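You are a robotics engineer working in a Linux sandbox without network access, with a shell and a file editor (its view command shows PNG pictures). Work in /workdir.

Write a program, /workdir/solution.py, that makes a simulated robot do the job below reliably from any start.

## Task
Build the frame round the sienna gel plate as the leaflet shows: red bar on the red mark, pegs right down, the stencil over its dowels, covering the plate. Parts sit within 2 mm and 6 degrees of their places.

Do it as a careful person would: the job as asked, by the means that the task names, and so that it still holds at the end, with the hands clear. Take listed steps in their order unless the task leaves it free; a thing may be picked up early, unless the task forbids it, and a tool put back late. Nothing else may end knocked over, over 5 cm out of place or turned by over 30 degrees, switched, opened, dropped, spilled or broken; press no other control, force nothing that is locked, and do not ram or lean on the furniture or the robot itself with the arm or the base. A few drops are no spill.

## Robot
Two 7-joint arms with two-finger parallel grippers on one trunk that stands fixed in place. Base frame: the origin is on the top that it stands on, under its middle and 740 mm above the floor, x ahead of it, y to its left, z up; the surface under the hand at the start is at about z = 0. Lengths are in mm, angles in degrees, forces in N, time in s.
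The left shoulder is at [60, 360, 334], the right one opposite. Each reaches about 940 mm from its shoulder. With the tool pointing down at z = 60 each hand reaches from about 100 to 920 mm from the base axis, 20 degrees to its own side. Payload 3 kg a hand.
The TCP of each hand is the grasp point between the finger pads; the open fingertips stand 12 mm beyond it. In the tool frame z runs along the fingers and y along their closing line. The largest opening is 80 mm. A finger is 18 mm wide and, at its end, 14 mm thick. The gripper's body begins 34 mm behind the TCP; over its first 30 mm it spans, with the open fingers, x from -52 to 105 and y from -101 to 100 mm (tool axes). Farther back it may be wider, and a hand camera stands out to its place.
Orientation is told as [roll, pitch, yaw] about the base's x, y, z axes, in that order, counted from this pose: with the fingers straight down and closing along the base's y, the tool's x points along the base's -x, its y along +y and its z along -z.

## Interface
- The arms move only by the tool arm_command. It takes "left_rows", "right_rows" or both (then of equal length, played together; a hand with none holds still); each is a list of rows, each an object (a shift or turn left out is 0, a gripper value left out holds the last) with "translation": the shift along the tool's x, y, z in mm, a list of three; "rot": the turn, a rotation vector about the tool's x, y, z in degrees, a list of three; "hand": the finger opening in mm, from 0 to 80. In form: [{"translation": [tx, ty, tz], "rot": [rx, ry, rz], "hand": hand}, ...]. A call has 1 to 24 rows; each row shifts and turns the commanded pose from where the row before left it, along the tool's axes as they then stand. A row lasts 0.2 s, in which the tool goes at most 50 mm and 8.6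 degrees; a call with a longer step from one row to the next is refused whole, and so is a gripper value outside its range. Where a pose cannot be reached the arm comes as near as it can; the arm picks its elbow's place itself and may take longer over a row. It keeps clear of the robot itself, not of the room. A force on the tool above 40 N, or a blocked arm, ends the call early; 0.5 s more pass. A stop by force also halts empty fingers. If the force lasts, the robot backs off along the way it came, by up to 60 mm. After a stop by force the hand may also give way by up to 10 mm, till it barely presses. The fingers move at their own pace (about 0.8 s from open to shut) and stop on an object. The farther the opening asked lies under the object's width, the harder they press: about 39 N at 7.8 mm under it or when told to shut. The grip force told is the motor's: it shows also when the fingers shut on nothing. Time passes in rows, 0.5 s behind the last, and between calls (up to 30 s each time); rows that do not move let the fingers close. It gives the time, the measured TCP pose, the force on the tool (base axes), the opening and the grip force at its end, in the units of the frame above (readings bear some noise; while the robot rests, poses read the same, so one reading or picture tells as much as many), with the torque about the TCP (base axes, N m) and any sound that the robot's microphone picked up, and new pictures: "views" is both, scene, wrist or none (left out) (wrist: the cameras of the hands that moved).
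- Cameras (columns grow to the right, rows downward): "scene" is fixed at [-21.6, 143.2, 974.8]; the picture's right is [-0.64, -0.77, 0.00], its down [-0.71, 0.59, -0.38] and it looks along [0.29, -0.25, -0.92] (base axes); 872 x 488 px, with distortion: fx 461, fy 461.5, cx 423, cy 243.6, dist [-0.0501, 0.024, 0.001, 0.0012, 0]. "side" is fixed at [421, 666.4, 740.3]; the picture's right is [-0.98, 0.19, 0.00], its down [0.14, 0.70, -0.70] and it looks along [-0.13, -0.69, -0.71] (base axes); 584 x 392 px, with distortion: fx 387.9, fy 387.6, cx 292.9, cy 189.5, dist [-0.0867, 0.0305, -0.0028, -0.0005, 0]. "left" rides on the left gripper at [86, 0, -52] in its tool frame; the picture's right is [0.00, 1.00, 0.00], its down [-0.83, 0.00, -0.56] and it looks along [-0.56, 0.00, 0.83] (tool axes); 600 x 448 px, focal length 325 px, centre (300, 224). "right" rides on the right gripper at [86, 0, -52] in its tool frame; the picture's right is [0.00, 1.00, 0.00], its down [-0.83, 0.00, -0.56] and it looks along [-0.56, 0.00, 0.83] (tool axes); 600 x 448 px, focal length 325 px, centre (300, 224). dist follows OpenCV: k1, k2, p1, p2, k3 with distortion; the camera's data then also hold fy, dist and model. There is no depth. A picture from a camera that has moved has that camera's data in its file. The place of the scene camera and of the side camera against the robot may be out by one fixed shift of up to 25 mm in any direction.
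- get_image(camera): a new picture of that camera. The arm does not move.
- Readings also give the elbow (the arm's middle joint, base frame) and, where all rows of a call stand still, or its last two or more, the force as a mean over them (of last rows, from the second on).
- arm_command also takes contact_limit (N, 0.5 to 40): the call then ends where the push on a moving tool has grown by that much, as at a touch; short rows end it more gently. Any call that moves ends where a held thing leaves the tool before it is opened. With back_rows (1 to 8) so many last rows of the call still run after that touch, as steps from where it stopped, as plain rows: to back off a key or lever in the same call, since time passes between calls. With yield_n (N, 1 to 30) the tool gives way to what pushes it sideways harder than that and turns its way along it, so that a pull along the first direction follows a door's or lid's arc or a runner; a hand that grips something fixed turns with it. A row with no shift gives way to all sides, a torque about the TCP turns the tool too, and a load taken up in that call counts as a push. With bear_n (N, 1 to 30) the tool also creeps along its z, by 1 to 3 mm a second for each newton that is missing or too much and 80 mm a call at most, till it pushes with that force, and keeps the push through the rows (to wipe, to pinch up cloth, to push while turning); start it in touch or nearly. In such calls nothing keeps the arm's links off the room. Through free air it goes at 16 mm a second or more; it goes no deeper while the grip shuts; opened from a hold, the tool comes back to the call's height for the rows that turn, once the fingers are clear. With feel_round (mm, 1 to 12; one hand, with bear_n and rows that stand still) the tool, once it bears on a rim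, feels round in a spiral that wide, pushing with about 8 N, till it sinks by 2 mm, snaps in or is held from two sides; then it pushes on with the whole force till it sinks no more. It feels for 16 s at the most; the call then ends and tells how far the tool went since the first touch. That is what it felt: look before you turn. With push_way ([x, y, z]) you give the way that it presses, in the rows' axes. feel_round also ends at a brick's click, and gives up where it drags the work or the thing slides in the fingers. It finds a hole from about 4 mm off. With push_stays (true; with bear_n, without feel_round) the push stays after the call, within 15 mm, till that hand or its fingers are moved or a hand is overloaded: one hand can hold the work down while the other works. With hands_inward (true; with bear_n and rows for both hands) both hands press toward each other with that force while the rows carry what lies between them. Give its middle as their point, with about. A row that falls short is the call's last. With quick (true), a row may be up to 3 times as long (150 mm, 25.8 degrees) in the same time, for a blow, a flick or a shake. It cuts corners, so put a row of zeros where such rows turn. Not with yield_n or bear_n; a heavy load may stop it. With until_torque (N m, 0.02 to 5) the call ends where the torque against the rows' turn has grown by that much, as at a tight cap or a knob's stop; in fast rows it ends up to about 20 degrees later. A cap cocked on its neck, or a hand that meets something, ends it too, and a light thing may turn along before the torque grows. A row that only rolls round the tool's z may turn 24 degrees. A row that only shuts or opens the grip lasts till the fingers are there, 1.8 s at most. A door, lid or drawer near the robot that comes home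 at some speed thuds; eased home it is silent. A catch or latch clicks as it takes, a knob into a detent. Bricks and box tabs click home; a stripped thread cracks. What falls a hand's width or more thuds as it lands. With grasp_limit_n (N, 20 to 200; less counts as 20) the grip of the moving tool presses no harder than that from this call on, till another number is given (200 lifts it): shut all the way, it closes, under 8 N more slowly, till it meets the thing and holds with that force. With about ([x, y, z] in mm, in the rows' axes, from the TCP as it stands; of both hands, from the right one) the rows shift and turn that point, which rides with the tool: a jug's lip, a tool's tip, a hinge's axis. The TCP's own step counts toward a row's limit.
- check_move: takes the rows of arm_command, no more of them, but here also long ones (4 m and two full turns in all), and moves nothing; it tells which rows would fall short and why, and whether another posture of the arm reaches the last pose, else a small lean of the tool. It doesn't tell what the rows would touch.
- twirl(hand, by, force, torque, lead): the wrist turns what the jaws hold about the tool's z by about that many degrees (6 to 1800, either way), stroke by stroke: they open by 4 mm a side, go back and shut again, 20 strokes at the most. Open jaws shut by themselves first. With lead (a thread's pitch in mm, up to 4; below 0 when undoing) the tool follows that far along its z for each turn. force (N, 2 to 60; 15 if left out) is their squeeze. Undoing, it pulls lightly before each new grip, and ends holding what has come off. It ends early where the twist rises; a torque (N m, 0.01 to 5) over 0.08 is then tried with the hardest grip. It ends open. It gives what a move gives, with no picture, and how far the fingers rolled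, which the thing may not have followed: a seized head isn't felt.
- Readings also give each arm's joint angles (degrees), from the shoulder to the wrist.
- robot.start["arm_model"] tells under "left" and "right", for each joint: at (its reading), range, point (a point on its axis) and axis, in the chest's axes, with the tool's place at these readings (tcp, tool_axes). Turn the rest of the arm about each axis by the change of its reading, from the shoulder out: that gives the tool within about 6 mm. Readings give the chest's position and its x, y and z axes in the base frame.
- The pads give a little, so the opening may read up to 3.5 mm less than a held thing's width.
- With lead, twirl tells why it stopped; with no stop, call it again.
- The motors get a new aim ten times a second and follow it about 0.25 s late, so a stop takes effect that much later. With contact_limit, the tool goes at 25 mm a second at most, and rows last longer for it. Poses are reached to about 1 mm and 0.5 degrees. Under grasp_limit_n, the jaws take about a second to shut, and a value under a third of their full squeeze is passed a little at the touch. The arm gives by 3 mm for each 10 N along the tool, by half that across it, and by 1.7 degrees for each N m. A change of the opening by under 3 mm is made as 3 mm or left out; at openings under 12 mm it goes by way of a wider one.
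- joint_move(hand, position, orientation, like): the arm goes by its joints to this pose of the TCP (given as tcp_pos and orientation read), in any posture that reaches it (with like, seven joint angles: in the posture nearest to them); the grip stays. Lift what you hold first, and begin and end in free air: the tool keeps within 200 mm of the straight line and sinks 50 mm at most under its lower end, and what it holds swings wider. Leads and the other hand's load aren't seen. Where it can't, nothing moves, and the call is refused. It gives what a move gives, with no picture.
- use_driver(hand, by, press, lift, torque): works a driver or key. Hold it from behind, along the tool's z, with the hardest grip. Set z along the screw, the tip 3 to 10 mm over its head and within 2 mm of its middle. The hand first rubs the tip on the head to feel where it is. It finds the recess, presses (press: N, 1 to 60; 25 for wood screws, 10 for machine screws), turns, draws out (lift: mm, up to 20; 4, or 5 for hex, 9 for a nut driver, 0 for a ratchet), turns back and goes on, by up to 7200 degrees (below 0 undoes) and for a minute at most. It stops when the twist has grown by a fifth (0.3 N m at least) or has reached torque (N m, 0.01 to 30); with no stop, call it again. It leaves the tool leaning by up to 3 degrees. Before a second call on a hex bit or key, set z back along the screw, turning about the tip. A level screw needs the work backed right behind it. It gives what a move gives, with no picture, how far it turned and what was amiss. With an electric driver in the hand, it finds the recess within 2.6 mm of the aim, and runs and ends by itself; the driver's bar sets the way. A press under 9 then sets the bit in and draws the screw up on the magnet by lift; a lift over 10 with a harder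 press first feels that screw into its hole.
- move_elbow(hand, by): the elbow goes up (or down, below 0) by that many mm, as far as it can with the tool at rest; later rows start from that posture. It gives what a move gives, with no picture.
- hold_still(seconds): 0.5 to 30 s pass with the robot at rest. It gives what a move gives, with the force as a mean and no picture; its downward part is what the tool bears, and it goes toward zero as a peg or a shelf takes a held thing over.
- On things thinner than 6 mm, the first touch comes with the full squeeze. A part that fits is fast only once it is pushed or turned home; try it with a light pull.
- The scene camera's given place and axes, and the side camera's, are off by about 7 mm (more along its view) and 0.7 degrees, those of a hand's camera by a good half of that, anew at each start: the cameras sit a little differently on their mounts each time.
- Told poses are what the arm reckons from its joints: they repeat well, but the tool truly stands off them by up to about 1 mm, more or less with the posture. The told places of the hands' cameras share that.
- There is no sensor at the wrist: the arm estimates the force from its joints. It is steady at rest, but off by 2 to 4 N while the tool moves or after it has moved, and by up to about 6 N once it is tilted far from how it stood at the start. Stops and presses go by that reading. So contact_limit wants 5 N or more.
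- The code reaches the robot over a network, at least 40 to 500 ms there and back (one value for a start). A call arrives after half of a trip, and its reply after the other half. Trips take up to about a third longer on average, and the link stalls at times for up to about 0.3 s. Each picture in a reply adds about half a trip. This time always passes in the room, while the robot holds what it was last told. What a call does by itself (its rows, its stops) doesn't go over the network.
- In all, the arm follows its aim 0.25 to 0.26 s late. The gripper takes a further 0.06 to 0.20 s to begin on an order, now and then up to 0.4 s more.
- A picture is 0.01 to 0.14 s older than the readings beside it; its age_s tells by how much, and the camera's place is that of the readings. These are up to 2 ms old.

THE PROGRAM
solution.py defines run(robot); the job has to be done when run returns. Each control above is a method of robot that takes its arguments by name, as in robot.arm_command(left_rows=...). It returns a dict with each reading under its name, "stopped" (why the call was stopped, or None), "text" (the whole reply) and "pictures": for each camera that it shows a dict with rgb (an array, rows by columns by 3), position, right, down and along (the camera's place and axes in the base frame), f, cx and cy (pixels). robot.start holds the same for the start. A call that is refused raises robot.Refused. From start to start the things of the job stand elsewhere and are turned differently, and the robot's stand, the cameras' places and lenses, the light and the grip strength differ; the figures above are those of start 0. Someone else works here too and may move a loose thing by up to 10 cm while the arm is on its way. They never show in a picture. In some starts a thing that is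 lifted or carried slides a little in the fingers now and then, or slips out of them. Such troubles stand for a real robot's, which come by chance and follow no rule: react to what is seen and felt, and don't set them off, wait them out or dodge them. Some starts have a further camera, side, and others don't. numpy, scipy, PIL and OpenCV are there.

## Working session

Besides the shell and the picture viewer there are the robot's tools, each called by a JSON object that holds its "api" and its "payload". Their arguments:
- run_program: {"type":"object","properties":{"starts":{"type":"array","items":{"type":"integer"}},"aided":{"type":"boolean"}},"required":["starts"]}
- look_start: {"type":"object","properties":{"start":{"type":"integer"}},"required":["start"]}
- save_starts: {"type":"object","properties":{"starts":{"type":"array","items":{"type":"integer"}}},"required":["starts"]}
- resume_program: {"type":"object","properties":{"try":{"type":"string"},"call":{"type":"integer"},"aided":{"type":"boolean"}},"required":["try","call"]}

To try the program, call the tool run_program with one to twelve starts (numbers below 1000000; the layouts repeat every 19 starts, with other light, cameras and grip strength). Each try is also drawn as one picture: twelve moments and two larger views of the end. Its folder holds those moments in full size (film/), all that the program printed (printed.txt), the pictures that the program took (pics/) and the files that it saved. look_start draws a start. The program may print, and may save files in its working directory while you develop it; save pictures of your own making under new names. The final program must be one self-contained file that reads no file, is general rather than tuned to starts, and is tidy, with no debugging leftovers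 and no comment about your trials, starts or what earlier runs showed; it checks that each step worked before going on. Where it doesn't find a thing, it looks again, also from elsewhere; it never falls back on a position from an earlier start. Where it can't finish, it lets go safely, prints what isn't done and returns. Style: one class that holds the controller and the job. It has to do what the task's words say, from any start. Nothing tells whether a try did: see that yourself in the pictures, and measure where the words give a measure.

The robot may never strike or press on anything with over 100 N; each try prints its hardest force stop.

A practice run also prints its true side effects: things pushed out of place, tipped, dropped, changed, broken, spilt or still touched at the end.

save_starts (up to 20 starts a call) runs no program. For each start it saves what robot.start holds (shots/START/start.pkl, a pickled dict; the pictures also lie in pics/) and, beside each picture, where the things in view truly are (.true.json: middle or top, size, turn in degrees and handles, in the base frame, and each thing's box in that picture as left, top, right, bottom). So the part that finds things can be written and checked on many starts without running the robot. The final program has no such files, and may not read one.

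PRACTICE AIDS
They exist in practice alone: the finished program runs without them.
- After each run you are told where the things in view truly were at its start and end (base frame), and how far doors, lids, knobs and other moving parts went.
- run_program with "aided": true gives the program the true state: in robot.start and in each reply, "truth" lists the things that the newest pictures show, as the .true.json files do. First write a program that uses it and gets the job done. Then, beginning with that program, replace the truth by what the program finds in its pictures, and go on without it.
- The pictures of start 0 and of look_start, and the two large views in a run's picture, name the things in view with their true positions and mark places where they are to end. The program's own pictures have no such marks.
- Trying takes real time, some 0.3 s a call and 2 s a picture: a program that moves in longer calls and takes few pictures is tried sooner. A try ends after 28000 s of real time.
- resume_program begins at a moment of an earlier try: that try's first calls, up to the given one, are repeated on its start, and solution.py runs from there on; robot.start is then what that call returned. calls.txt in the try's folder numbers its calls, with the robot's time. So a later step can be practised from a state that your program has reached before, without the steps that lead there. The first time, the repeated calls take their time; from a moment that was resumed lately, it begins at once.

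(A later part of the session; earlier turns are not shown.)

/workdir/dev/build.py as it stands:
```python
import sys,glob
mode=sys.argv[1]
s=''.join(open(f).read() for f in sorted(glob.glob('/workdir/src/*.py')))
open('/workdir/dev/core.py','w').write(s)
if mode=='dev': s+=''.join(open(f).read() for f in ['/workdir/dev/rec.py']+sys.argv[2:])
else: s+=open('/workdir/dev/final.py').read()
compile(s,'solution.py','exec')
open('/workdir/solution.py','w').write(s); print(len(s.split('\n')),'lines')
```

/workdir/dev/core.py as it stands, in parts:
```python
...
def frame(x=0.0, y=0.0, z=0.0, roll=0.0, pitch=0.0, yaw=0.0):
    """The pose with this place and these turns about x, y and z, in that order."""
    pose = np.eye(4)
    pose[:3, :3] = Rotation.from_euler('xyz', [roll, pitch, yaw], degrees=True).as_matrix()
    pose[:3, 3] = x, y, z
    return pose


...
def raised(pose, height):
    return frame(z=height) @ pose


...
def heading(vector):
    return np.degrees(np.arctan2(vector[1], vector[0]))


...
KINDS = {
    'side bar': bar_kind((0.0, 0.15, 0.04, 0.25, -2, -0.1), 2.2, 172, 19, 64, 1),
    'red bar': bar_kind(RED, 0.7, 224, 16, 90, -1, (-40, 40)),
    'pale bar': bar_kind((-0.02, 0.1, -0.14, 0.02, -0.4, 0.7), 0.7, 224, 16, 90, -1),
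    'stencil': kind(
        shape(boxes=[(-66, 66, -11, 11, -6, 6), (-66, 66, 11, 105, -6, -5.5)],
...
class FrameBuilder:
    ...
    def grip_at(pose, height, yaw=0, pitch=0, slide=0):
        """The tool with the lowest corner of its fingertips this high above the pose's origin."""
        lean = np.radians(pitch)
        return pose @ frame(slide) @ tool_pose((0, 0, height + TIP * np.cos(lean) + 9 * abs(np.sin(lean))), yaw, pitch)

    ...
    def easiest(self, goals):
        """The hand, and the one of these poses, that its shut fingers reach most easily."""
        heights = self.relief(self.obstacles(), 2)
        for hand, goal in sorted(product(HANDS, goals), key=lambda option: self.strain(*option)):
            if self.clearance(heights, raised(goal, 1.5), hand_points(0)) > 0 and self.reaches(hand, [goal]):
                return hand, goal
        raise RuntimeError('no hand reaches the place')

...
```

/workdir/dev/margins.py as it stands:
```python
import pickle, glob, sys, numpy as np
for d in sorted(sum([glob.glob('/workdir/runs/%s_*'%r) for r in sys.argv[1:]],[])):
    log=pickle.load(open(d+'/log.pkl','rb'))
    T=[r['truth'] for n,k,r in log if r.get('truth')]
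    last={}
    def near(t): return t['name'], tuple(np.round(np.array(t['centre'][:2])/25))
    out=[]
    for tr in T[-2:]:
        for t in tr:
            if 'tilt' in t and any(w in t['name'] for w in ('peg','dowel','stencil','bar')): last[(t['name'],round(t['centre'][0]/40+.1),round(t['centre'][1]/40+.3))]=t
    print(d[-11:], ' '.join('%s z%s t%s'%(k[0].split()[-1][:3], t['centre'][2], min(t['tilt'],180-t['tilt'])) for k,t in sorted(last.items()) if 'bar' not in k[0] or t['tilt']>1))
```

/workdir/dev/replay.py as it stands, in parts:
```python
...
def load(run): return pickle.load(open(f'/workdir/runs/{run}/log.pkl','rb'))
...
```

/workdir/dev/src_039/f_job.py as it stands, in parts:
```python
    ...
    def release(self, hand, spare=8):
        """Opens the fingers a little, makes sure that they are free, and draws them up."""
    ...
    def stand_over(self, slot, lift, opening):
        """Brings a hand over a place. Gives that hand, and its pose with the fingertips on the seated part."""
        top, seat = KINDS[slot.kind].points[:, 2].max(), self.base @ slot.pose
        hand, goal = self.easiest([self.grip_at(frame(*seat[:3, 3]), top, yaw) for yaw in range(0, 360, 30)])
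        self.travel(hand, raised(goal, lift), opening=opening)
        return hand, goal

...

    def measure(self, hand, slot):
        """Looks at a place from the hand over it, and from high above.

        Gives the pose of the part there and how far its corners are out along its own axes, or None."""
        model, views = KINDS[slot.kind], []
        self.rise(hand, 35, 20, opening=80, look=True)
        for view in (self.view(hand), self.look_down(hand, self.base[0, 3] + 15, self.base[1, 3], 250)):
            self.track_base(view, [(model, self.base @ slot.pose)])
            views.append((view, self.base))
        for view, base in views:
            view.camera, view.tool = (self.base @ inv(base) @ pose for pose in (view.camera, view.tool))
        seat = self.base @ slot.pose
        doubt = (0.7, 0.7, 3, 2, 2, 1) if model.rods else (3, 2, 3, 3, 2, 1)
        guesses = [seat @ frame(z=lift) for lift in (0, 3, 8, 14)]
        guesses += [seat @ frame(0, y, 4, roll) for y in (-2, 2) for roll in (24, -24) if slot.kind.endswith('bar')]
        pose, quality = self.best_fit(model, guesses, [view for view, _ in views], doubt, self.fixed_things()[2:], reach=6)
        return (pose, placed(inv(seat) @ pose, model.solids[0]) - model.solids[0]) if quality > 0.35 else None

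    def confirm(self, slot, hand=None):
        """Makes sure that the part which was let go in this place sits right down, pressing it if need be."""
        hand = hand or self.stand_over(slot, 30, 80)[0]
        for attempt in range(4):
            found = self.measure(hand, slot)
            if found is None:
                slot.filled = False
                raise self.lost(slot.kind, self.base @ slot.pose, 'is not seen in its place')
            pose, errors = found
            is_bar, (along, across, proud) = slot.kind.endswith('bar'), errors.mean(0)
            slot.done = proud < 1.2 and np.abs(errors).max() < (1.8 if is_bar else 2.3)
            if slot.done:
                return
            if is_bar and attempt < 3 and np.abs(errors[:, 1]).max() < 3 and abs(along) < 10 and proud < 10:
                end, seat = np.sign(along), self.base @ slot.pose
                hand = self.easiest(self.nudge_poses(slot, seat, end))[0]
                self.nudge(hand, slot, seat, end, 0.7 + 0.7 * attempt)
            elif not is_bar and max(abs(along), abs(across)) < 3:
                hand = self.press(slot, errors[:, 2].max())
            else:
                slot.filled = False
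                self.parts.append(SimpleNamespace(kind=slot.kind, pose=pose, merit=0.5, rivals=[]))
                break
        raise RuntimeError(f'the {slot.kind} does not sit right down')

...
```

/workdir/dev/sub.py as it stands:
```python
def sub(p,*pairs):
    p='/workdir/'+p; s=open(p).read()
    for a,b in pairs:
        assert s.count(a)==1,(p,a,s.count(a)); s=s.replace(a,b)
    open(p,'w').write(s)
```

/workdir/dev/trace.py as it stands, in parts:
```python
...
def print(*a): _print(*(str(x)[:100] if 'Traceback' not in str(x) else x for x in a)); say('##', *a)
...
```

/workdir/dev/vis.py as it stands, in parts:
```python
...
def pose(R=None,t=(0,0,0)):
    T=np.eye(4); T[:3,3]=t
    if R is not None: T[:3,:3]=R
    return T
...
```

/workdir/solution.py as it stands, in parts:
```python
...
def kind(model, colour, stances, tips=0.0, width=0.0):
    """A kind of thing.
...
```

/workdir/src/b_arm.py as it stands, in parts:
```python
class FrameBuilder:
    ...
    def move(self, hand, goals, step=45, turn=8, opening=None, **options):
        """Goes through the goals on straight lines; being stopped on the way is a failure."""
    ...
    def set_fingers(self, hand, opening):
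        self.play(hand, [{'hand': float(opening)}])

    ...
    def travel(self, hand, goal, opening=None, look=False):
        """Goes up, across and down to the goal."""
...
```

```bash
cd /workdir && grep -h "measure: \(dowel\|peg\)" runs/02[89]_*/trace.txt runs/03[0129]_*/trace.txt | sed 's/.*measure: //; s/base \[[^]]*\]//' | awk '{for(i=1;i<=NF;i++) if($i=="max") print $(i+1), $0}' | sort -rn | head -24; grep -h "measure: \(dowel\|peg\)" runs/02[89]_*/trace.txt runs/03[0129]_*/trace.txt | wc -l; echo; grep -h "measure: stencil" runs/02[89]_*/trace.txt runs/03[0129]_*/trace.txt | sed 's/.*measure: //; s/base \[[^]]*\]//' | awk '{for(i=1;i<=NF;i++) if($i=="max") print $(i+1), $0}' | sort -rn | head -8; cat dev/mkresume.py dev/resume.py | head -60
```

```text
2.1 dowel err mean [-0.4 1.2 0.5] max 2.1  ERR[-0.2 0.5 -1.0] t3/5 !!
1.9 peg err mean [-0.5 -1.1 1.7] max 1.9  ERR[0.4 -1.1 -0.6] t1/2 !!
1.8 dowel err mean [0.2 -0.7 1.5] max 1.8  ERR[-0.5 0.2 0.6] t3/2 !!
1.8 dowel err mean [-0.6 0.4 1.6] max 1.8  ERR[0.6 -0.0 -1.4] t2/2 !!
1.7 peg err mean [-0.2 -0.4 -1.6] max 1.7  ERR[0.8 -0.3 -1.1] t1/1 !!
1.5 peg err mean [-0.2 -1.3 -0.5] max 1.5  ERR[-0.1 -0.2 -0.8] t2/3
1.5 peg err mean [-0.2 -0.6 -1.4] max 1.5  ERR[0.2 0.0 -0.6] t1/1
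1.5 dowel err mean [-0.2 -1.0 0.9] max 1.5  ERR[0.1 -0.1 0.8] t2/2
1.4 peg err mean [0.2 -0.1 -1.3] max 1.4  ERR[-0.0 0.1 -1.5] t0/0
1.4 peg err mean [-0.1 1.2 -0.6] max 1.4  ERR[0.2 1.1 -0.6] t2/3
1.4 peg err mean [-0.1 0.1 -1.3] max 1.4  ERR[0.3 0.3 -1.4] t1/0
1.3 peg err mean [0.5 -0.1 -1.2] max 1.3  ERR[1.6 -0.8 -0.7] t1/0
1.3 peg err mean [0.1 -0.0 -1.3] max 1.3  ERR[0.6 0.6 -1.3] t0/0
1.3 peg err mean [0.0 0.1 -1.3] max 1.3  ERR[0.3 -0.1 -0.8] t0/0
1.3 dowel err mean [0.5 -0.9 0.8] max 1.3  ERR[0.5 -0.6 -0.3] t1/2
1.2 peg err mean [0.3 -0.1 -1.2] max 1.2  ERR[0.9 -1.0 -0.6] t1/0
1.2 peg err mean [-0.6 0.0 -1.1] max 1.2  ERR[0.3 0.8 -1.2] t1/1
1.2 peg err mean [-0.1 0.3 1.1] max 1.2  ERR[0.6 0.3 0.3] t1/1
1.2 dowel err mean [-0.6 -0.9 0.6] max 1.2  ERR[-1.4 -0.0 -0.1] t1/1
1.2 dowel err mean [-0.3 -0.9 0.1] max 1.2  ERR[-1.0 0.1 0.3] t1/1
1.1 peg err mean [0.3 -0.1 1.0] max 1.1  ERR[0.3 0.5 0.3] t1/3
1.1 peg err mean [0.1 0.5 -1.0] max 1.1  ERR[0.1 0.3 -1.2] t1/1
1.1 peg err mean [0.1 0.1 -1.1] max 1.1  ERR[0.5 -0.4 -1.1] t0/0
1.1 peg err mean [-0.4 -0.2 -1.1] max 1.1  ERR[-0.1 -0.3 -1.3] t1/1
150

1.8 stencil err mean [-0.1 1.6 0.2] max 1.8  ERR[-0.1 0.4 0.0] t0/0 !!
1.6 stencil err mean [-1.3 0.2 0.2] max 1.6  ERR[0.0 0.4 0.7] t0/0
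1.5 stencil err mean [-0.1 1.4 0.5] max 1.5  ERR[-0.6 0.7 -0.1] t0/0
1.4 stencil err mean [-0.8 1.1 0.3] max 1.4  ERR[0.4 0.1 -0.3] t0/0
1.2 stencil err mean [-0.5 1.2 0.2] max 1.2  ERR[-0.7 1.2 0.1] t0/0
1.1 stencil err mean [1.1 -0.1 0.1] max 1.1  ERR[0.5 -0.0 -0.4] t0/0
1.1 stencil err mean [0.7 1.1 0.5] max 1.1  ERR[0.2 0.7 -0.2] t0/0
1.1 stencil err mean [0.2 0.8 0.4] max 1.1  ERR[-0.4 0.2 0.5] t0/0
"""dev/mkresume.py RUN CALL [NSLOTS] [python statements]: writes dev/resume.py with the builder's state at that call"""
import sys,base64; sys.path.insert(0,'/workdir/dev')
from replay import *
run,i=sys.argv[1],int(sys.argv[2]); log=load(run); b=builder(run,i,log)
v={k:x for k,x in vars(b).items() if k not in ('robot','state')}
j={h+'_joint angles':log[0][2][h+'_joint angles'] for h in HANDS}
print([(s.kind,s.filled,s.done) for s in b.slots if s.filled], b.load and b.load.kind, [(p.kind,p.pose[:3,3].round()) for p in b.parts])
open('/workdir/dev/resume.py','w').write(f'''
import base64; TRIES = 4
def dev_main(robot):
    b = FrameBuilder(robot); v, j = pickle.loads(base64.b64decode({base64.b64encode(pickle.dumps((v,j)))!r}))
    vars(b).update(v); b.state = robot.start; robot.start = {{**robot.start, **j}}
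    {sys.argv[4] if len(sys.argv)>4 else 'pass'}
    try:
        for slot in [s for s in b.slots if not s.done][:{sys.argv[3] if len(sys.argv)>3 else 11}]:
            b.tried = []
            if not b.persist(slot.kind, TRIES, b.install, slot): break
    finally: pickle.dump(CASES, open('cases.pkl', 'wb'))
''')

import base64; TRIES = 4
def dev_main(robot):
    b = FrameBuilder(robot); v, j = pickle.loads(base64.b64decode(b'gASVxBUAAAAAAAB9lCiMBm1vdW50c5R9lCiMBGxlZnSUjBZudW1weS5fY29yZS5tdWx0aWFycmF5lIwMX3JlY29uc3RydWN0lJOUjAVudW1weZSMB25kYXJyYXmUk5RLAIWUQwFilIeUUpQoSwFLBEsEhpRoB4wFZHR5cGWUk5SMAmY4lImIh5RSlChLA4wBPJROTk5K/////0r/////SwB0lGKJQ4D7bpGQ6aFPv+p7a4ArVeq/mWrRIJ0u4r8iaBiELYhUQJEkssr+/+8/2N8SUlhKQb9zn7/piKFOv+CbJ5113hBATljwA4nDPj9Zn4pVni7iv04bXZMrVeo/EEIQ9+qzSMAAAAAAAAAAAAAAAAAAAAAAAAAAAAAAAAAAAAAAAADwP5R0lGKMBXJpZ2h0lGgGaAlLAIWUaAuHlFKUKEsBSwRLBIaUaBOJQ4DoD+ee0n9avzRn+elrbeq/I+AeBEgL4r8CAb+w6E1WQAB+7pzQ/+8/DrsZ/9syYz9T9COnw855vwCrm9U5BvI/eWlSgu65ej9XwcWqQgviv4RxcNQ8beo/6K7NP7UyTcAAAAAAAAAAAAAAAAAAAAAAAAAAAAAAAAAAAAAAAADwP5R0lGJ1jAVjYXN0c5R9lChoA2gEjAZzY2FsYXKUk5RoEIwCZjSUiYiHlFKUKEsDaBROTk5K/////0r/////SwB0lGJDBOCJMz6UhpRSlGgiaCVDBODssb6UhpRSlIaUaBhoImglQwTgB2A+lIaUUpRoImglQwRgnby+lIaUUpSGlHWMBGJhc2WUaAZoCUsAhZRoC4eUUpQoSwFLBEsEhpRoE4lDgFbMZ3y4/+8/hbV4sr3pgL8AAAAAAAAAABYMb9N88nNAhbV4sr3pgD9WzGd8uP/vPwAAAAAAAAAA+EZPE8XOYcAAAAAAAAAAAAAAAAAAAAAAAAAAAAAA8D91I80PK6o3QAAAAAAAAAAAAAAAAAAAAAAAAAAAAAAAAAAAAAAAAPA/lHSUYowJYmFzZV9sb3N0lImMBXNsb3RzlF2UKIwFdHlwZXOUjA9TaW1wbGVOYW1lc3BhY2WUk5QpUpR9lCiMBGtpbmSUjAhzaWRlIGJhcpSMBHBvc2WUaAZoCUsAhZRoC4eUUpQoSwFLBEsEhpRoE4lDgAAAAAAAAPA/AAAAAAAAAAAAAAAAAAAAAAAAAAAAAAAAAAAAAAAAAAAAAAAAAADwPwAAAAAAAAAAAAAAAACAVsAAAAAAAAAAAAAAAAAAAAAAAAAAAAAA8D8AAAAAAAAaQAAAAAAAAAAAAAAAAAAAAAAAAAAAAAAAAAAAAAAAAPA/lHSUYowGZmlsbGVklIiMBGRvbmWUaCJoEIwCYjGUiYiHlFKUKEsDjAF8lE5OTkr/////Sv////9LAHSUYkMBAZSGlFKUdWJoQSlSlH2UKGhEaEVoRmgGaAlLAIWUaAuHlFKUKEsBSwRLBIaUaBOJQ4AAAAAAAADwPwAAAAAAAAAAAAAAAAAAAAAAAAAAAAAAAAAAAAAAAAAAAAAAAAAA8D8AAAAAAAAAAAAAAAAAgFZAAAAAAAAAAAAAAAAAAAAAAAAAAAAAAPA/AAAAAAAAGkAAAAAAAAAAAAAAAAAAAAAAAAAAAAAAAAAAAAAAAADwP5R0lGJoTYhoTmhWdWJoQSlSlH2UKGhEjAdyZWQgYmFylGhGaAZoCUsAhZRoC4eUUpQoSwFLBEsEhpRoE4lDgAAAAAAAALA8AAAAAAAA8L8AAAAAAAAAAAAAAAAAAFBAAAAAAAAA8D8AAAAAAACwPAAAAAAAAAAAAAAAAAAAAAAAAAAAAAAAAAAAAAAAAAAAAAAAAAAA8D8AAAAAAAAgQAAAAAAAAAAAAAAAAAAAAAAAAAAAAAAAAAAAAAAAAPA/lHSUYmhNiGhOaFZ1YmhBKVKUfZQoaESMCHBhbGUgYmFylGhGaAZoCUsAhZRoC4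eUUpQoSwFLBEsEhpRoE4lDgAAAAAAAALA8AAAAAAAA8L8AAAAAAAAAAAAAAAAAAFDAAAAAAAAA8D8AAAAAAACwPAAAAAAAAAAAAAAAAAAAAAAAAAAAAAAAAAAAAAAAAAAAAAAAAAAA8D8AAAAAAAAgQAAAAAAAAAAAAAAAAAAAAAAAAAAAAAAAAAAAAAAAAPA/lHSUYmhNiGhOaFZ1YmhBKVKUfZQoaESMA3BlZ5RoRmgGaAlLAIWUaAuHlFKUKEsBSwRLBIaUaBOJQ4AAAAAAAADwPwAAAAAAAAAAAAAAAAAAAAAAAAAAAABQQAAAAAAAAAAAAAAAAAAA8D8AAAAAAAAAAAAAAAAAgFZAAAAAAAAAAAAAAAAAAAAAAAAAAAAAAPA/zczMzMzMIkAAAAAAAAAAAAAAAAAAAAAAAAAAAAAAAAAAAAAAAADwP5R0lGJoTYhoTmhWdWJoQSlSlH2UKGhEaHNoRmgGaAlLAIWUaAuHlFKUKEsBSwRLBIaUaBOJQ4AAAAAAAADwPwAAAAAAAAAAAAAAAAAAAAAAAAAAAABQwAAAAAAAAAAAAAAAAAAA8D8AAAAAAAAAAAAAAAAAgFbAAAAAAAAAAAAAAAAAAAAAAAAAAAAAAPA/zczMzMzMIkAAAAAAAAAAAAAAAAAAAAAAAAAAAAAAAAAAAAAAAADwP5R0lGJoTYhoTmhWdWJoQSlSlH2UKGhEaHNoRmgGaAlLAIWUaAuHlFKUKEsBSwRLBIaUaBOJQ4AAAAAAAADwPwAAAAAAAAAAAAAAAAAAAAAAAAAAAABQwAAAAAAAAAAAAAAAAAAA8D8AAAAAAAAAAAAAAAAAgFZAAAAAAAAAAAAAAAAAAAAAAAAAAAAAAPA/zczMzMzMIkAAAAAAAAAAAAAAAAAAAAAAAAAAAAAAAAAAAAAAAADwP5R0lGJoTYhoTmhWdWJoQSlSlH2UKGhEaHNoRmgGaAlLAIWUaAuHlFKUKEsBSwRLBIaUaBOJQ4AAAAAAAADwPwAAAAAAAAAAAAAAAAAAAAAAAAAAAABQQAAAAAAAAAAAAAAAAAAA8D8AAAAAAAAAAAAAAAAAgFbAAAAAAAAAAAAAAAAAAAAAAAAAAAAAAPA/zczMzMzMIkAAAAAAAAAAAAAAAAAAAAAAAAAAAAAAAAAAAAAAAADwP5R0lGJoTYloTol1YmhBKVKUfZQoaESMBWRvd2VslGhGaAZoCUsAhZRoC4eUUpQoSwFLBEsEhpRoE4lDgAAAAAAAAPA/AAAAAAAAAAAAAAAAAAAAAAAAAAAAAFBAAAAAAAAAAAAAAAAAAADwPwAAAAAAAAAAAAAAAAAARMAAAAAAAAAAAAAAAAAAAAAAAAAAAAAA8D8AAAAAAAAyQAAAAAAAAAAAAAAAAAAAAAAAAAAAAAAAAAAAAAAAAPA/lHSUYmhNiWhOiXViaEEpUpR9lChoRGiUaEZoBmgJSwCFlGgLh5RSlChLAUsESwSGlGgTiUOAAAAAAAAA8D8AAAAAAAAAAAAAAAAAAAAAAAAAAAAAUEAAAAAAAAAAAAAAAAAAAPA/AAAAAAAAAAAAAAAAAABEQAAAAAAAAAAAAAAAAAAAAAAAAAAAAADwPwAAAAAAADJAAAAAAAAAAAAAAAAAAAAAAAAAAAAAAAAAAAAAAAAA8D+UdJRiaE2JaE6JdWJoQSlSlH2UKGhEjAdzdGVuY2lslGhGaAZoCUsAhZRoC4eUUpQoSwFLBEsEhpRoE4lDgAAAAAAAALA8AAAAAAAA8L8AAAAAAAAAAAAAAAAAAFBAAAAAAAAA8D8AAAAAAACwPAAAAAAAAAAAAAAAAAAAAAAAAAAAAAAAAAAAAAAAAAAAAAAAAAAA8D/NzMzMzMw2QAAAAAAAAAAAAAAAAAAAAAAAAAAAAAAAAAAAAAAAAPA/lHSUYmhNiWhOiXViZYwFcGFydHOUXZQoaEEpUpR9lChoRGilaEZoBmgJSwCFlGgLh5RSlChLAUsESwSGlGgTiUOAGe1OJR6477/VVdPwTOvAP7eCxP3At0m/pCZdOhz/ekAJNItSU+vAvw7L7n8duO+/7OMdMoKXUD9vKE1QsploQBmS8G8aG0W/F/ByC10lUj9FHVxH/v/vPxHtIOfU8TJAAAAAAAAAAAAAAAAAAAAAAAAAAAAAAAAAAAAAAAAA8D+UdJRijAVtZXJpdJRoImgQjAJmOJSJiIeUUpQoSwNoFE5OTkr/////Sv////9LAHSUYkMIHlxXCZlO6D+UhpRSlIwGcml2YWxzlF2UKGiyaAZoCUsAhZRoC4eUUpQoSwFLBEsEhpRoE4lDgEh6w8PKuO+/tGzzXGbWwD8+78TOgHZjP4yvliW3/XpAdIYxqi/VwL8lpOXORLjvvx9wEOUiaIg/jM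CUudeYaEBhKar6OxFwP2rDU5oEjoc/BJ4XJ2X/7z9ztJcM0CMzQAAAAAAAAAAAAAAAAAAAAAAAAAAAAAAAAAAAAAAAAPA/lHSUYmgGaAlLAIWUaAuHlFKUKEsBSwRLBIaUaBOJQ4CO4fK026vvP1FYod+WlMC/PDsJrRz3rj9EhsR82Ol6QFQ1+3SWusE/OrLBu+Qn7z8A8dBgzTXHvzhRAtHblmhASblAVFEfor+zYV4lQwvIP+xV74nyaO8/dejv13ZTN0AAAAAAAAAAAAAAAAAAAAAAAAAAAAAAAAAAAAAAAADwP5R0lGJoBmgJSwCFlGgLh5RSlChLAUsESwSGlGgTiUOA9pIJtci37z9XMXkoYPXAv8lr7wIesQw/yH9smx8Be0AXbX1AYPXAP9S9xX3It+8/fsSeOmqbPb8iFW2Wl51oQDDOSNPRiNc+fzwE7j3SPT/V6mjI///vPzu+S4rKvzJAAAAAAAAAAAAAAAAAAAAAAAAAAAAAAAAAAAAAAAAA8D+UdJRiZXViaEEpUpR9lChoRGiUaEZoBmgJSwCFlGgLh5RSlChLAUsESwSGlGgTiUOAIGWU/f//7z8E4GmR87OGPvOMRcNO5Bi/nyWRA35OY0CvhWGJGNGHvi8Z8/3//+8/p18yqSLpFr/F4875wjo1QJjFqIBO5Bg/Xr6R8SLpFj9bf4f7///vP/wmHq9N/zFAAAAAAAAAAAAAAAAAAAAAAAAAAAAAAAAAAAAAAAAA8D+UdJRiaLZoImi5QwhevPViZhTkP5SGlFKUaL5dlGjWYXViaEEpUpR9lChoRGiUaEZoBmgJSwCFlGgLh5RSlChLAUsESwSGlGgTiUOA7j7X////7z8m4vuvH92MPpvnDFTciPm+n6+4PQd1cUAJqVQGLI+MvjaMq/3//+8/8njaiRxsGD9pWsHgfcphQP6yprLdiPk+7l7xchxsGL+9zIL9///vPyjAqC/aAT5AAAAAAAAAAAAAAAAAAAAAAAAAAAAAAAAAAAAAAAAA8D+UdJRiaLZoImi5Qwhna2kAtX3fP5SGlFKUaL5dlGjiYXViaEEpUpR9lChoRGhzaEZoBmgJSwCFlGgLh5RSlChLAUsESwSGlGgTiUOAdplC7WJOwL+taGrl6c3ZP6Cneaig/+y/nDY94EJxbkCdxbcN0bysv+iJDTafSO2/rIMplJeN2b+m0Od7t8pxwBj5iBo8sO+/AAAAAAAAAADmMPsFmdHBP2XMu1GzFjNAAAAAAAAAAAAAAAAAAAAAAAAAAAAAAAAAAAAAAAAA8D+UdJRiaLZoImi5QwjKNs+loHzaP5SGlFKUaL5dlChoBmgJSwCFlGgLh5RSlChLAUsESwSGlGgTiUOAGveW6IZnwL+nQIMUal7cP+v0U1PNY+y//sAwN4E7bkC3CKFUfKerv3X6Y9Dpruy/6t+dnKIp3L/4bGE34sNxwAWYmkFjsO+/Btps1z5cgb/CtjBkxcTBP5Zhn2lkOzNAAAAAAAAAAAAAAAAAAAAAAAAAAAAAAAAAAAAAAAAA8D+UdJRiaAZoCUsAhZRoC4eUUpQoSwFLBEsEhpRoE4lDgLXRFmarasA/XTHSW+/C2r/0gIX95MbsP900IBsfXG5A4N7IamSuqz/pM5+5WBHtPywpAwLXido/K21nBjO8ccDqJfsvQ7Dvv+vUheL7sHK/G2nTwFvOwT8uVhOpU+syQAAAAAAAAAAAAAAAAAAAAAAAAAAAAAAAAAAAAAAAAPA/lHSUYmgGaAlLAIWUaAuHlFKUKEsBSwRLBIaUaBOJQ4BADqz////vP6d0dVp2aVw+dNraBABTAr8kVY0bD69tQNQs7c9cUF2+A07Y////7z8YFib6njP5viWVMidXYHLA8xAs//9SAj97Nq0KnzP5Pk1chP///+8/4v9EoeZ/PUAAAAAAAAAAAAAAAAAAAAAAAAAAAAAAAAAAAAAAAADwP5R0lGJoBmgJSwCFlGgLh5RSlChLAUsESwSGlGgTiUOA5iUvW+xPrb+xROPW9gXtv1g0sfOHtNq/rALv69zPbUAQBZ3AkD3AP4dRYHSI9Nq/n1QHG+q87D+hRMvDq5lywPazFpM/sO+/EKRa1uAJWb8Zv9bh79DBPyPo+3DJ/jJAAAAAAAAAAAAAAAAAAAAAAAAAAAAAAAAAAAAAAAAA8D+UdJRiZXViZYwIbWlzdGFrZW6UXZRoQSlSlH2UKGhEaEVoRmgGaAlLAIWUaAuHlFKUKEsBSwRLBIaUaBOJQ4BgRtN5aPrvP5pOYpn756K/z35ZFLv2Ub9Ddt3lXBl4QBd20VT+56I/6XtXumn67z/8i4uKG14MPz1WBXmnkkBAslSH4DbrUT9Pi5RZmMkYv7EmhLz+/+8/JTmU8SeHNU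AAAAAAAAAAAAAAAAAAAAAAAAAAAAAAAAAAAAAAAADwP5R0lGJotmgiaLlDCEGxMrtUv+k/lIaUUpRovl2UdWJhjAV0cmllZJRdlIwJbGFzdF9zZWVulH2UKGhFaAZoCUsAhZRoC4eUUpQoSwFLA4WUaBOJQxgzMzMzMxN0QGZmZmZmpknAZmZmZmaGV0CUdJRiaGFoBmgJSwCFlGgLh5RSlChLAUsDhZRoE4lDGDMzMzMz+3dAmpmZmZnJZ8CamZmZmRlZQJR0lGJoamgGaAlLAIWUaAuHlFKUKEsBSwOFlGgTiUMYMzMzMzMzdEBmZmZmZh5wwAAAAAAA4FlAlHSUYmhzaAZoCUsAhZRoC4eUUpQoSwFLA4WUaBOJQxiamZmZmSlwQJqZmZmZwXXAmpmZmZkZXUCUdJRidYwEbG9hZJROdX2UKIwRbGVmdF9qb2ludCBhbmdsZXOUXZQoR0BC8zMzMzMzR0AjzMzMzMzNR0ARMzMzMzMzR0BZgAAAAAAAR7/pmZmZmZmaR0BRBmZmZmZmR0BFQAAAAAAAZYwScmlnaHRfam9pbnQgYW5nbGVzlF2UKEfAM8zMzMzMzUfANkzMzMzMzUe/0zMzMzMzM0dAYTAAAAAAAEe/2ZmZmZmZmkdAUDMzMzMzM0fANDMzMzMzM2V1hpQu'))
    vars(b).update(v); b.state = robot.start; robot.start = {**robot.start, **j}
    pass
    try:
        for slot in [s for s in b.slots if not s.done][:3]:
            b.tried = []
            if not b.persist(slot.kind, TRIES, b.install, slot): break
    finally: pickle.dump(CASES, open('cases.pkl', 'wb'))
```

```bash
cd /workdir && python - <<'E'
import sys; sys.path.insert(0,'dev')
from sub import sub
sub('src/f_job.py',
('''            slot.done = proud < 1.2 and np.abs(errors).max() < (1.8 if is_bar else 2.3)
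''','''            allowed = 1.8 if is_bar else 2.3 if attempt else 1.6
            slot.done = proud < 1.2 and np.abs(errors).max() < allowed
'''))
E
python dev/build.py dev dev/trace.py; grep -n "^ *\(299\|300\|301\|302\|303\)\b" runs/039_start38/calls.txt | cut -c1-150; python dev/mkresume.py 039_start38 301 3 | cut -c1-400; python dev/build.py dev dev/trace.py dev/resume.py
```

```text
1430 lines
299:299 613.0 s arm_command
300:300 614.8 s arm_command
301:301 616.6 s arm_command
302:302 621.3 s arm_command
303:303 622.9 s arm_command
[('side bar', True, np.True_), ('side bar', True, np.True_), ('red bar', True, np.True_), ('pale bar', True, np.True_), ('peg', True, np.True_), ('peg', True, np.True_), ('peg', True, np.True_), ('peg', True, np.True_), ('dowel', True, False)] None [('stencil', array([379., 269.,  20.])), ('dowel', array([247., 257.,  31.]))]
1441 lines
```

{"api": "resume_program", "payload": {"try": "runs/039_start38", "call": 301, "aided": true}}

```text
start 38: the program ran to its end; ended at 774 s after 85 calls; force stops 0; side effects: none; picture: runs/040_start38/film.png
truly, at the start (base frame, mm): dark side bar middle [385.0, 183.0, 22.0], turned -88.0 degrees; dark side bar middle [385.0, -167.0, 22.0], turned -92.0 degrees; pale front bar middle [385.0, -227.0, 20.0], turned 1.0 degrees; red back bar middle [385.0, -287.0, 20.0], turned -1.0 degrees; yellow peg middle [245.0, -167.0, 30.0], turned -90.0 degrees; yellow peg middle [245.0, -217.0, 30.0], turned -90.0 degrees; yellow peg middle [245.0, -267.0, 30.0], turned -90.0 degrees; yellow peg middle [245.0, -317.0, 30.0], turned -90.0 degrees; register dowel middle [232.0, 155.0, 30.0], turned 81.0 degrees; register dowel middle [245.0, 258.0, 30.0], turned -90.0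 degrees; framed pebble stencil middle [351.0, 309.0, 19.0], turned -145.0 degrees; frame leaflet middle [620.0, 8.0, 133.0], turned -90.0 degrees; frame project board middle [355.0, 8.0, 16.0], turned -90.0 degrees; gel plate base middle [320.0, 8.0, 26.0], turned -90.0 degrees
truly, at the end (base frame, mm): dark side bar middle [320.0, 98.0, 31.0], turned -90.0 degrees; dark side bar middle [320.0, -82.0, 31.0], turned -90.0 degrees; pale front bar middle [256.0, 8.0, 32.0], turned 90.0 degrees; red back bar middle [384.0, 8.0, 32.0], turned 90.0 degrees; yellow peg middle [384.0, 98.0, 34.0], turned -94.0 degrees; yellow peg middle [256.0, -82.0, 34.0], turned -89.0 degrees; yellow peg middle [256.0, 98.0, 34.0], turned -90.0 degrees; yellow peg middle [384.0, -82.0, 34.0], turned -90.0 degrees; register dowel middle [384.0, -31.0, 43.0], turned 78.0 degrees; register dowel middle [384.0, 49.0, 42.0], turned -90.0 degrees; framed pebble stencil middle [337.0, 9.0, 47.0], turned -90.0 degrees; gel plate base middle [320.0, 8.0, 26.0], turned -90.0 degrees; frame project board middle [355.0, 8.0, 16.0], turned -90.0 degrees; frame leaflet middle [620.0, 8.0, 133.0], turned -90.0 degrees; spotted cloth middle [332.0, 521.0, 15.0], its own corners [[468.0, 591.0, 1.0], [253.0, 601.0, 1.0], [205.0, 443.0, 1.0], [448.0, 453.0, 2.0]], 38% lying open
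cpu 5 s
```

```bash
cd /workdir && grep -v note_parts runs/040_start38/trace.txt | head -14 | cut -c1-190; python dev/margins.py 040; python - <<'E'
import pickle, numpy as np
log=pickle.load(open('/workdir/runs/039_start38/log.pkl','rb'))
for i in range(280,301):
    n,k,r=log[i]
    if 'right_tcp_pos' in r:
        t=[(t['centre'],t['tilt']) for t in r.get('truth',[]) if 'dowel' in t['name'] and t['centre'][1]<0]
        print(i, r['right_tcp_pos'], r['right_orientation'], r.get('right_mean force', r['right_force']), r['right_grip_width'], t)
E
```

```text
   6  627s measure: dowel err mean [-0.3 1.2 0.5] max 2.0 base [319.9 8.0 23.4] ERR[-0.3 0.4 -1.1] t3/5 !!
  15  643s push_down: short 1.0 off [0.4 0.2 1.0]
  19  652s measure: dowel err mean [-0.3 1.1 0.6] max 2.0 base [320.5 8.0 23.3] ERR[0.3 0.4 -1.1] t3/5 !!
  20  652s plan: dowel (246.5 257.4 31.0|z -0.00 0.00 1.00|x-0) -> right cost 0.1 open 30 grip (246.5 257.4 44.5|z 0.00 0.00 -1.00|x-75) put (384.3 48.3 54.8|z -0.00 0.00 -1.00|x-75)
  22  660s look_again: dowel (244.9 256.7 31.0|z 0.00 0.00 1.00|x-0) q0.71 ERR[-0.1 -1.3 1.0] t0/0
  26  667s grasp: right w11.2 f27 held (0.3 0.0 13.1|z 0.00 0.01 -1.00|x-75)
  27  669s ways_round: [444.9 158.8] [445.3 48.8]
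  31  677s fit_load: dowel held (0.1 -0.2 13.9|z 0.01 0.01 -1.00|x-75) w11.2 ERR[-0.2 -0.9 0.3] t1/0
  47  701s push_down: short 0.3 off [0.3 -0.2 0.3]
  52  713s measure: dowel err mean [-0.2 0.3 0.5] max 0.6 base [320.0 8.3 23.5] ERR[-0.3 -0.2 0.0] t1/0
  53  713s plan: stencil (378.5 269.4 19.7|z -0.00 0.00 1.00|x35) -> right cost 0.8 open 40 grip (378.5 269.4 29.2|z 0.00 -0.00 -1.00|x-145) put (384.0 8.5 55.8|z -0.00 0.00 -1.00|x-90)
  55  719s look_again: stencil (377.6 269.9 19.0|z -0.00 0.01 1.00|x35) q0.86 ERR[-0.3 -0.5 -0.3] t0/0
  58  726s look_again: stencil (377.7 269.8 18.4|z -0.00 0.00 1.00|x35) q0.85 ERR[-0.1 -0.6 -0.8] t0/0
  59  728s grasp: right w21.4 f27 held (0.7 0.0 10.7|z -0.00 0.00 -1.00|x180)
040_start38 ste z47.0 t0 dow z43.0 t4 dow z42.0 t1 peg z34.0 t1 peg z34.0 t2 peg z34.0 t0 peg z34.0 t1
280 [384.3, -32.4, 79.5] [-0.2, -0.3, 105.0] [-0.21, 0.41, -1.11] 11.0 [([384.0, -31.0, 65.0], 0)]
281 [384.0, -31.2, 77.2] [-0.1, -0.3, 105.5] [0.0, -0.2, -1.3] 11.0 [([384.0, -30.0, 63.0], 0)]
282 [384.3, -30.9, 73.1] [-0.2, -0.3, 105.5] [0.7, -0.7, -0.2] 11.0 [([384.0, -30.0, 59.0], 0)]
283 [384.3, -31.0, 73.1] [-0.2, -0.3, 105.5] [0.66, -0.7, -0.22] 11.0 [([384.0, -30.0, 59.0], 0)]
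284 [385.3, -31.8, 71.7] [-0.2, -0.3, 105.5] [0.48, -0.95, 0.18] 11.0 [([385.0, -30.0, 57.0], 0)]
285 [385.0, -31.9, 71.5] [-0.3, -0.2, 105.4] [1.4, -1.87, 3.99] 11.0 [([385.0, -31.0, 57.0], 0)]
286 [385.0, -32.5, 71.2] [-0.3, -0.2, 105.4] [0.45, -2.9, 9.34] 11.0 [([385.0, -31.0, 57.0], 0)]
287 [385.2, -31.9, 70.4] [-0.4, -0.2, 105.3] [-1.52, -5.51, 15.66] 11.0 [([385.0, -31.0, 56.0], 1)]
288 [384.5, -31.3, 67.9] [-0.5, -0.3, 105.4] [1.77, -1.51, 9.32] 11.0 [([385.0, -30.0, 54.0], 2)]
289 [384.6, -31.2, 66.0] [-0.5, -0.3, 105.4] [0.99, -1.65, 11.76] 11.0 [([385.0, -30.0, 52.0], 3)]
290 [384.5, -31.0, 65.2] [-0.6, -0.3, 105.5] [0.58, -2.26, 14.95] 11.0 [([385.0, -30.0, 51.0], 3)]
291 [384.4, -30.6, 63.8] [-0.7, -0.4, 105.5] [-0.39, -0.42, 17.64] 11.0 [([385.0, -30.0, 51.0], 4)]
292 [384.5, -30.5, 62.5] [-0.6, -0.4, 105.5] [-0.23, -0.48, 17.95] 11.0 [([385.0, -30.0, 50.0], 4)]
293 [384.8, -31.0, 60.4] [-0.6, -0.4, 105.4] [-0.22, 0.65, 17.62] 11.0 [([385.0, -30.0, 48.0], 4)]
294 [384.9, -30.8, 59.0] [-0.6, -0.4, 105.4] [-0.84, 0.13, 18.64] 11.0 [([385.0, -30.0, 47.0], 4)]
295 [384.6, -31.3, 56.9] [-0.8, -0.5, 105.5] [1.82, 1.71, 17.93] 10.9 [([385.0, -30.0, 46.0], 5)]
296 [384.7, -31.1, 55.2] [-0.8, -0.4, 105.5] [1.26, 0.06, 19.41] 11.0 [([385.0, -31.0, 44.0], 5)]
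297 [384.7, -30.9, 53.7] [-0.8, -0.4, 105.5] [1.54, -1.11, 21.26] 11.0 [([385.0, -31.0, 43.0], 5)]
298 [383.9, -31.4, 53.8] [-0.7, -0.4, 105.4] [3.2, 2.9, 6.1] 11.0 [([384.0, -31.0, 43.0], 5)]
299 [383.6, -31.4, 53.7] [-0.7, -0.5, 105.4] [0.9, 1.04, -0.28] 22.0 [([384.0, -31.0, 43.0], 5)]
300 [382.8, -33.4, 80.7] [-0.7, -0.5, 105.4] [1.2, -0.3, -3.1] 22.0 [([384.0, -31.0, 43.0], 5)]
```

```bash
cd /workdir && python - <<'E'
import sys; sys.path.insert(0,'dev')
from sub import sub
sub('src/f_job.py',
('''    def measure(self, hand, slot):
''','''    def straighten(self, slot, lean):
        """Squeezes a rod that leans this way in its hole upright between the flat pads."""
        model = KINDS[slot.kind]
        upright = frame(*(self.base @ slot.pose)[:3, 3], yaw=heading(lean) + 90)
        hand, grip = self.easiest([self.grip_at(upright, model.tips + 2, yaw) for yaw in (0, 180)])
        self.travel(hand, raised(grip, 30), opening=model.width + 14)
        self.move(hand, [grip], 4, contact_limit=10)
        self.set_fingers(hand, 0)
        self.release(hand, 14)
        return hand

    def measure(self, hand, slot):
'''),
('''            elif not is_bar and max(abs(along), abs(across)) < 3:
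''','''            elif KINDS[slot.kind].rods and proud < 1.2 and 0.999 > pose[2, 2] > 0.97:
                hand = self.straighten(slot, pose[:3, 2])
            elif not is_bar and max(abs(along), abs(across)) < 3:
'''))
E
sed -i 's/0.999 > pose\[2, 2\] > 0.97/0.9994 > pose[2, 2] > 0.97/' src/f_job.py
python dev/build.py dev dev/trace.py; python dev/mkresume.py 039_start38 301 1 >/dev/null; python dev/build.py dev dev/trace.py dev/resume.py
```

```text
1443 lines
1454 lines
```

{"api": "resume_program", "payload": {"try": "runs/039_start38", "call": 301, "aided": true}}

```text
start 38: the program ran to its end; ended at 658 s after 20 calls; force stops 0; side effects: none; picture: runs/041_start38/film.png
truly, at the start (base frame, mm): dark side bar middle [385.0, 183.0, 22.0], turned -88.0 degrees; dark side bar middle [385.0, -167.0, 22.0], turned -92.0 degrees; pale front bar middle [385.0, -227.0, 20.0], turned 1.0 degrees; red back bar middle [385.0, -287.0, 20.0], turned -1.0 degrees; yellow peg middle [245.0, -167.0, 30.0], turned -90.0 degrees; yellow peg middle [245.0, -217.0, 30.0], turned -90.0 degrees; yellow peg middle [245.0, -267.0, 30.0], turned -90.0 degrees; yellow peg middle [245.0, -317.0, 30.0], turned -90.0 degrees; register dowel middle [232.0, 155.0, 30.0], turned 81.0 degrees; register dowel middle [245.0, 258.0, 30.0], turned -90.0 degrees; framed pebble stencil middle [351.0, 309.0, 19.0], turned -145.0 degrees; frame leaflet middle [620.0, 8.0, 133.0], turned -90.0 degrees; frame project board middle [355.0, 8.0, 16.0], turned -90.0 degrees; gel plate base middle [320.0, 8.0, 26.0], turned -90.0 degrees
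truly, at the end (base frame, mm): dark side bar middle [320.0, 98.0, 31.0], turned -90.0 degrees; dark side bar middle [320.0, -82.0, 31.0], turned -90.0 degrees; pale front bar middle [256.0, 8.0, 32.0], turned 90.0 degrees; red back bar middle [384.0, 8.0, 32.0], turned 90.0 degrees; yellow peg middle [384.0, 98.0, 34.0], turned -94.0 degrees; yellow peg middle [256.0, -82.0, 34.0], turned -89.0 degrees; yellow peg middle [256.0, 98.0, 34.0], turned -90.0 degrees; yellow peg middle [384.0, -82.0, 34.0], turned -90.0 degrees; register dowel middle [384.0, -32.0, 43.0], turned 79.0 degrees; register dowel middle [245.0, 258.0, 30.0], turned -90.0 degrees; framed pebble stencil middle [351.0, 309.0, 19.0], turned -145.0 degrees; gel plate base middle [320.0, 8.0, 26.0], turned -90.0 degrees; frame project board middle [355.0, 8.0, 16.0], turned -90.0 degrees; frame leaflet middle [620.0, 8.0, 133.0], turned -90.0 degrees; teal t-shirt middle [329.0, -496.0, 32.0], its own corners (two of the hem, then the upper outer ends) [[242.0, -503.0, 2.0], [314.0, -491.0, 1.0], [374.0, -594.0, 1.0], [270.0, -420.0, 1.0]], the middle of its top edge [416.0, -519.0, 2.0], 21% lying open
cpu 1 s
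```

```bash
cd /workdir && grep -v note_parts runs/041_start38/trace.txt | head -14 | cut -c1-190; python dev/margins.py 041
```

```text
   6  628s measure: dowel err mean [-0.2 1.2 0.4] max 2.0 base [319.8 8.0 23.5] ERR[-0.3 0.4 -1.1] t3/5 !!
  20  658s measure: dowel err mean [-0.3 0.5 0.6] max 0.7 base [320.3 7.4 24.1] ERR[-0.0 -0.2 -0.3] t1/2
## cpu 1 s
041_start38 ste z19.0 t0 dow z30.0 t0 dow z43.0 t2 peg z34.0 t1 peg z34.0 t2 peg z34.0 t1 peg z34.0 t1
```

```bash
cd /workdir && python - <<'E'
import sys; sys.path.insert(0,'dev')
from sub import sub
sub('src/f_job.py',
('''        """Makes sure that the part which was let go in this place sits right down, pressing it if need be."""
        hand = hand or self.stand_over(slot, 30, 80)[0]
        for attempt in range(4):
''','''        """Makes sure that the part in this place sits right down, and touches it up if need be.

        hand is the one that has just let go of it."""
        is_bar, is_rod = slot.kind.endswith('bar'), bool(KINDS[slot.kind].rods)
        limits = [1.8] * 4 if is_bar else [1.6 if hand and is_rod else 2.3, 2.3, 2.3, 2.3]
        hand = hand or self.stand_over(slot, 30, 80)[0]
        for attempt, limit in enumerate(limits):
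'''),
('''            is_bar, (along, across, proud) = slot.kind.endswith('bar'), errors.mean(0)
            allowed = 1.8 if is_bar else 2.3 if attempt else 1.6
            slot.done = proud < 1.2 and np.abs(errors).max() < allowed
''','''            along, across, proud = errors.mean(0)
            slot.done = proud < 1.2 and np.abs(errors).max() < limit
'''),
("            elif KINDS[slot.kind].rods and proud < 1.2 and 0.9994 > pose[2, 2] > 0.97:\n",
 "            elif is_rod and proud < 1.2 and 2 < np.degrees(norm(pose[:2, 2])) < 14:\n"),
("for yaw in (0, 180)])\n        self.travel(hand, raised(grip, 30), opening=model.width + 14)",
 "for yaw in (0, 180)])\n        self.travel(hand, raised(grip, 30), opening=model.width + 14)"))
E
python dev/build.py final; awk 'length>120{print FILENAME":"FNR": "length}' src/*.py | wc -l; awk 'length>120{print FILENAME":"FNR": "$0}' src/*.py; python -m pyflakes solution.py 2>&1 | head; python -m pycodestyle --version 2>&1 | head -1
```

```text
1373 lines
15
src/a_head.py:97:     return SimpleNamespace(points=np.vstack(points), tangents=np.vstack(tangents), boxes=boxes, rods=rods, solids=solids)
src/a_head.py:133:                for y, z in ((0, TIP), (5, TIP), (10, TIP), (14.3, TIP), (0, 4), (14.3, 4), (16, -5), (22, -15), (28, -25))]
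src/a_head.py:136:             *((x, y, z) for x, z in ((45, -45), (60, -52), (76, -55), (86, -48), (98, -43), (113, -65)) for y in (-16, 0, 16)),
src/a_head.py:137:             *((60 * np.cos(angle), 60 * np.sin(angle), z) for angle in np.arange(12) * np.pi / 6 for z in (-110, -190, -270))]
src/c_fit.py:103:                 step = np.linalg.solve(weighted @ slope + trust, weighted @ offset + trust @ np.hstack(gap(pose, guess)))
src/d_find.py:178:                 red, green, blue = np.log(np.median(self.sample(view.image, self.project(view, wood[None])[0])[0], 0) + 4)
src/e_plan.py:72:             spare = next((spare for spare in (18, 10, 6) if self.clearance(heights, grip, hand_points(width + spare)) > 0.3), 0)
src/e_plan.py:120:             poses = [pose for pose in poses if np.abs(self.height_at(heights, placed(pose, points[::6])) - level).max() < 1]
src/e_plan.py:121:             spots += sorted(poses, key=lambda pose: norm(pose[:2, 3] - [400, 0]) + norm(gap(pose, part.pose)[0]) / 2)[:9:2]
src/f_job.py:31:         in_sight = self.visible(self.view(hand), placed(part.pose, KINDS[part.kind].points), self.fixed_things()).mean() > 0.55
src/f_job.py:63:             pose, quality = max(fits, key=lambda fit: fit[1] - min(0.15, 0.035 * norm(np.hstack(gap(expected, fit[0])))))
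src/f_job.py:110:             meetings[giver] = [frame(435, 0, 125, pitch=45, yaw=twist - 90 * side) for twist in (0, 20, -20) if can_finish]
src/f_job.py:198:         pose, quality = self.fit(KINDS[bar.kind], self.base @ bar.pose, [view], (0.5, 0.5, 0.02, 0.02, 0.02, 0.2), covers, 3)
src/f_job.py:207:         way = [seat @ frame(*(edge + [along, outward * out, lift]), -outward * roll) @ frame(*-edge) @ inv(self.load.pose)
src/f_job.py:324:         pose, quality = self.best_fit(model, guesses, [view for view, _ in views], doubt, self.fixed_things()[2:], reach=6)
python3.13: No module named pyflakes
python3.13: No module named pycodestyle
```

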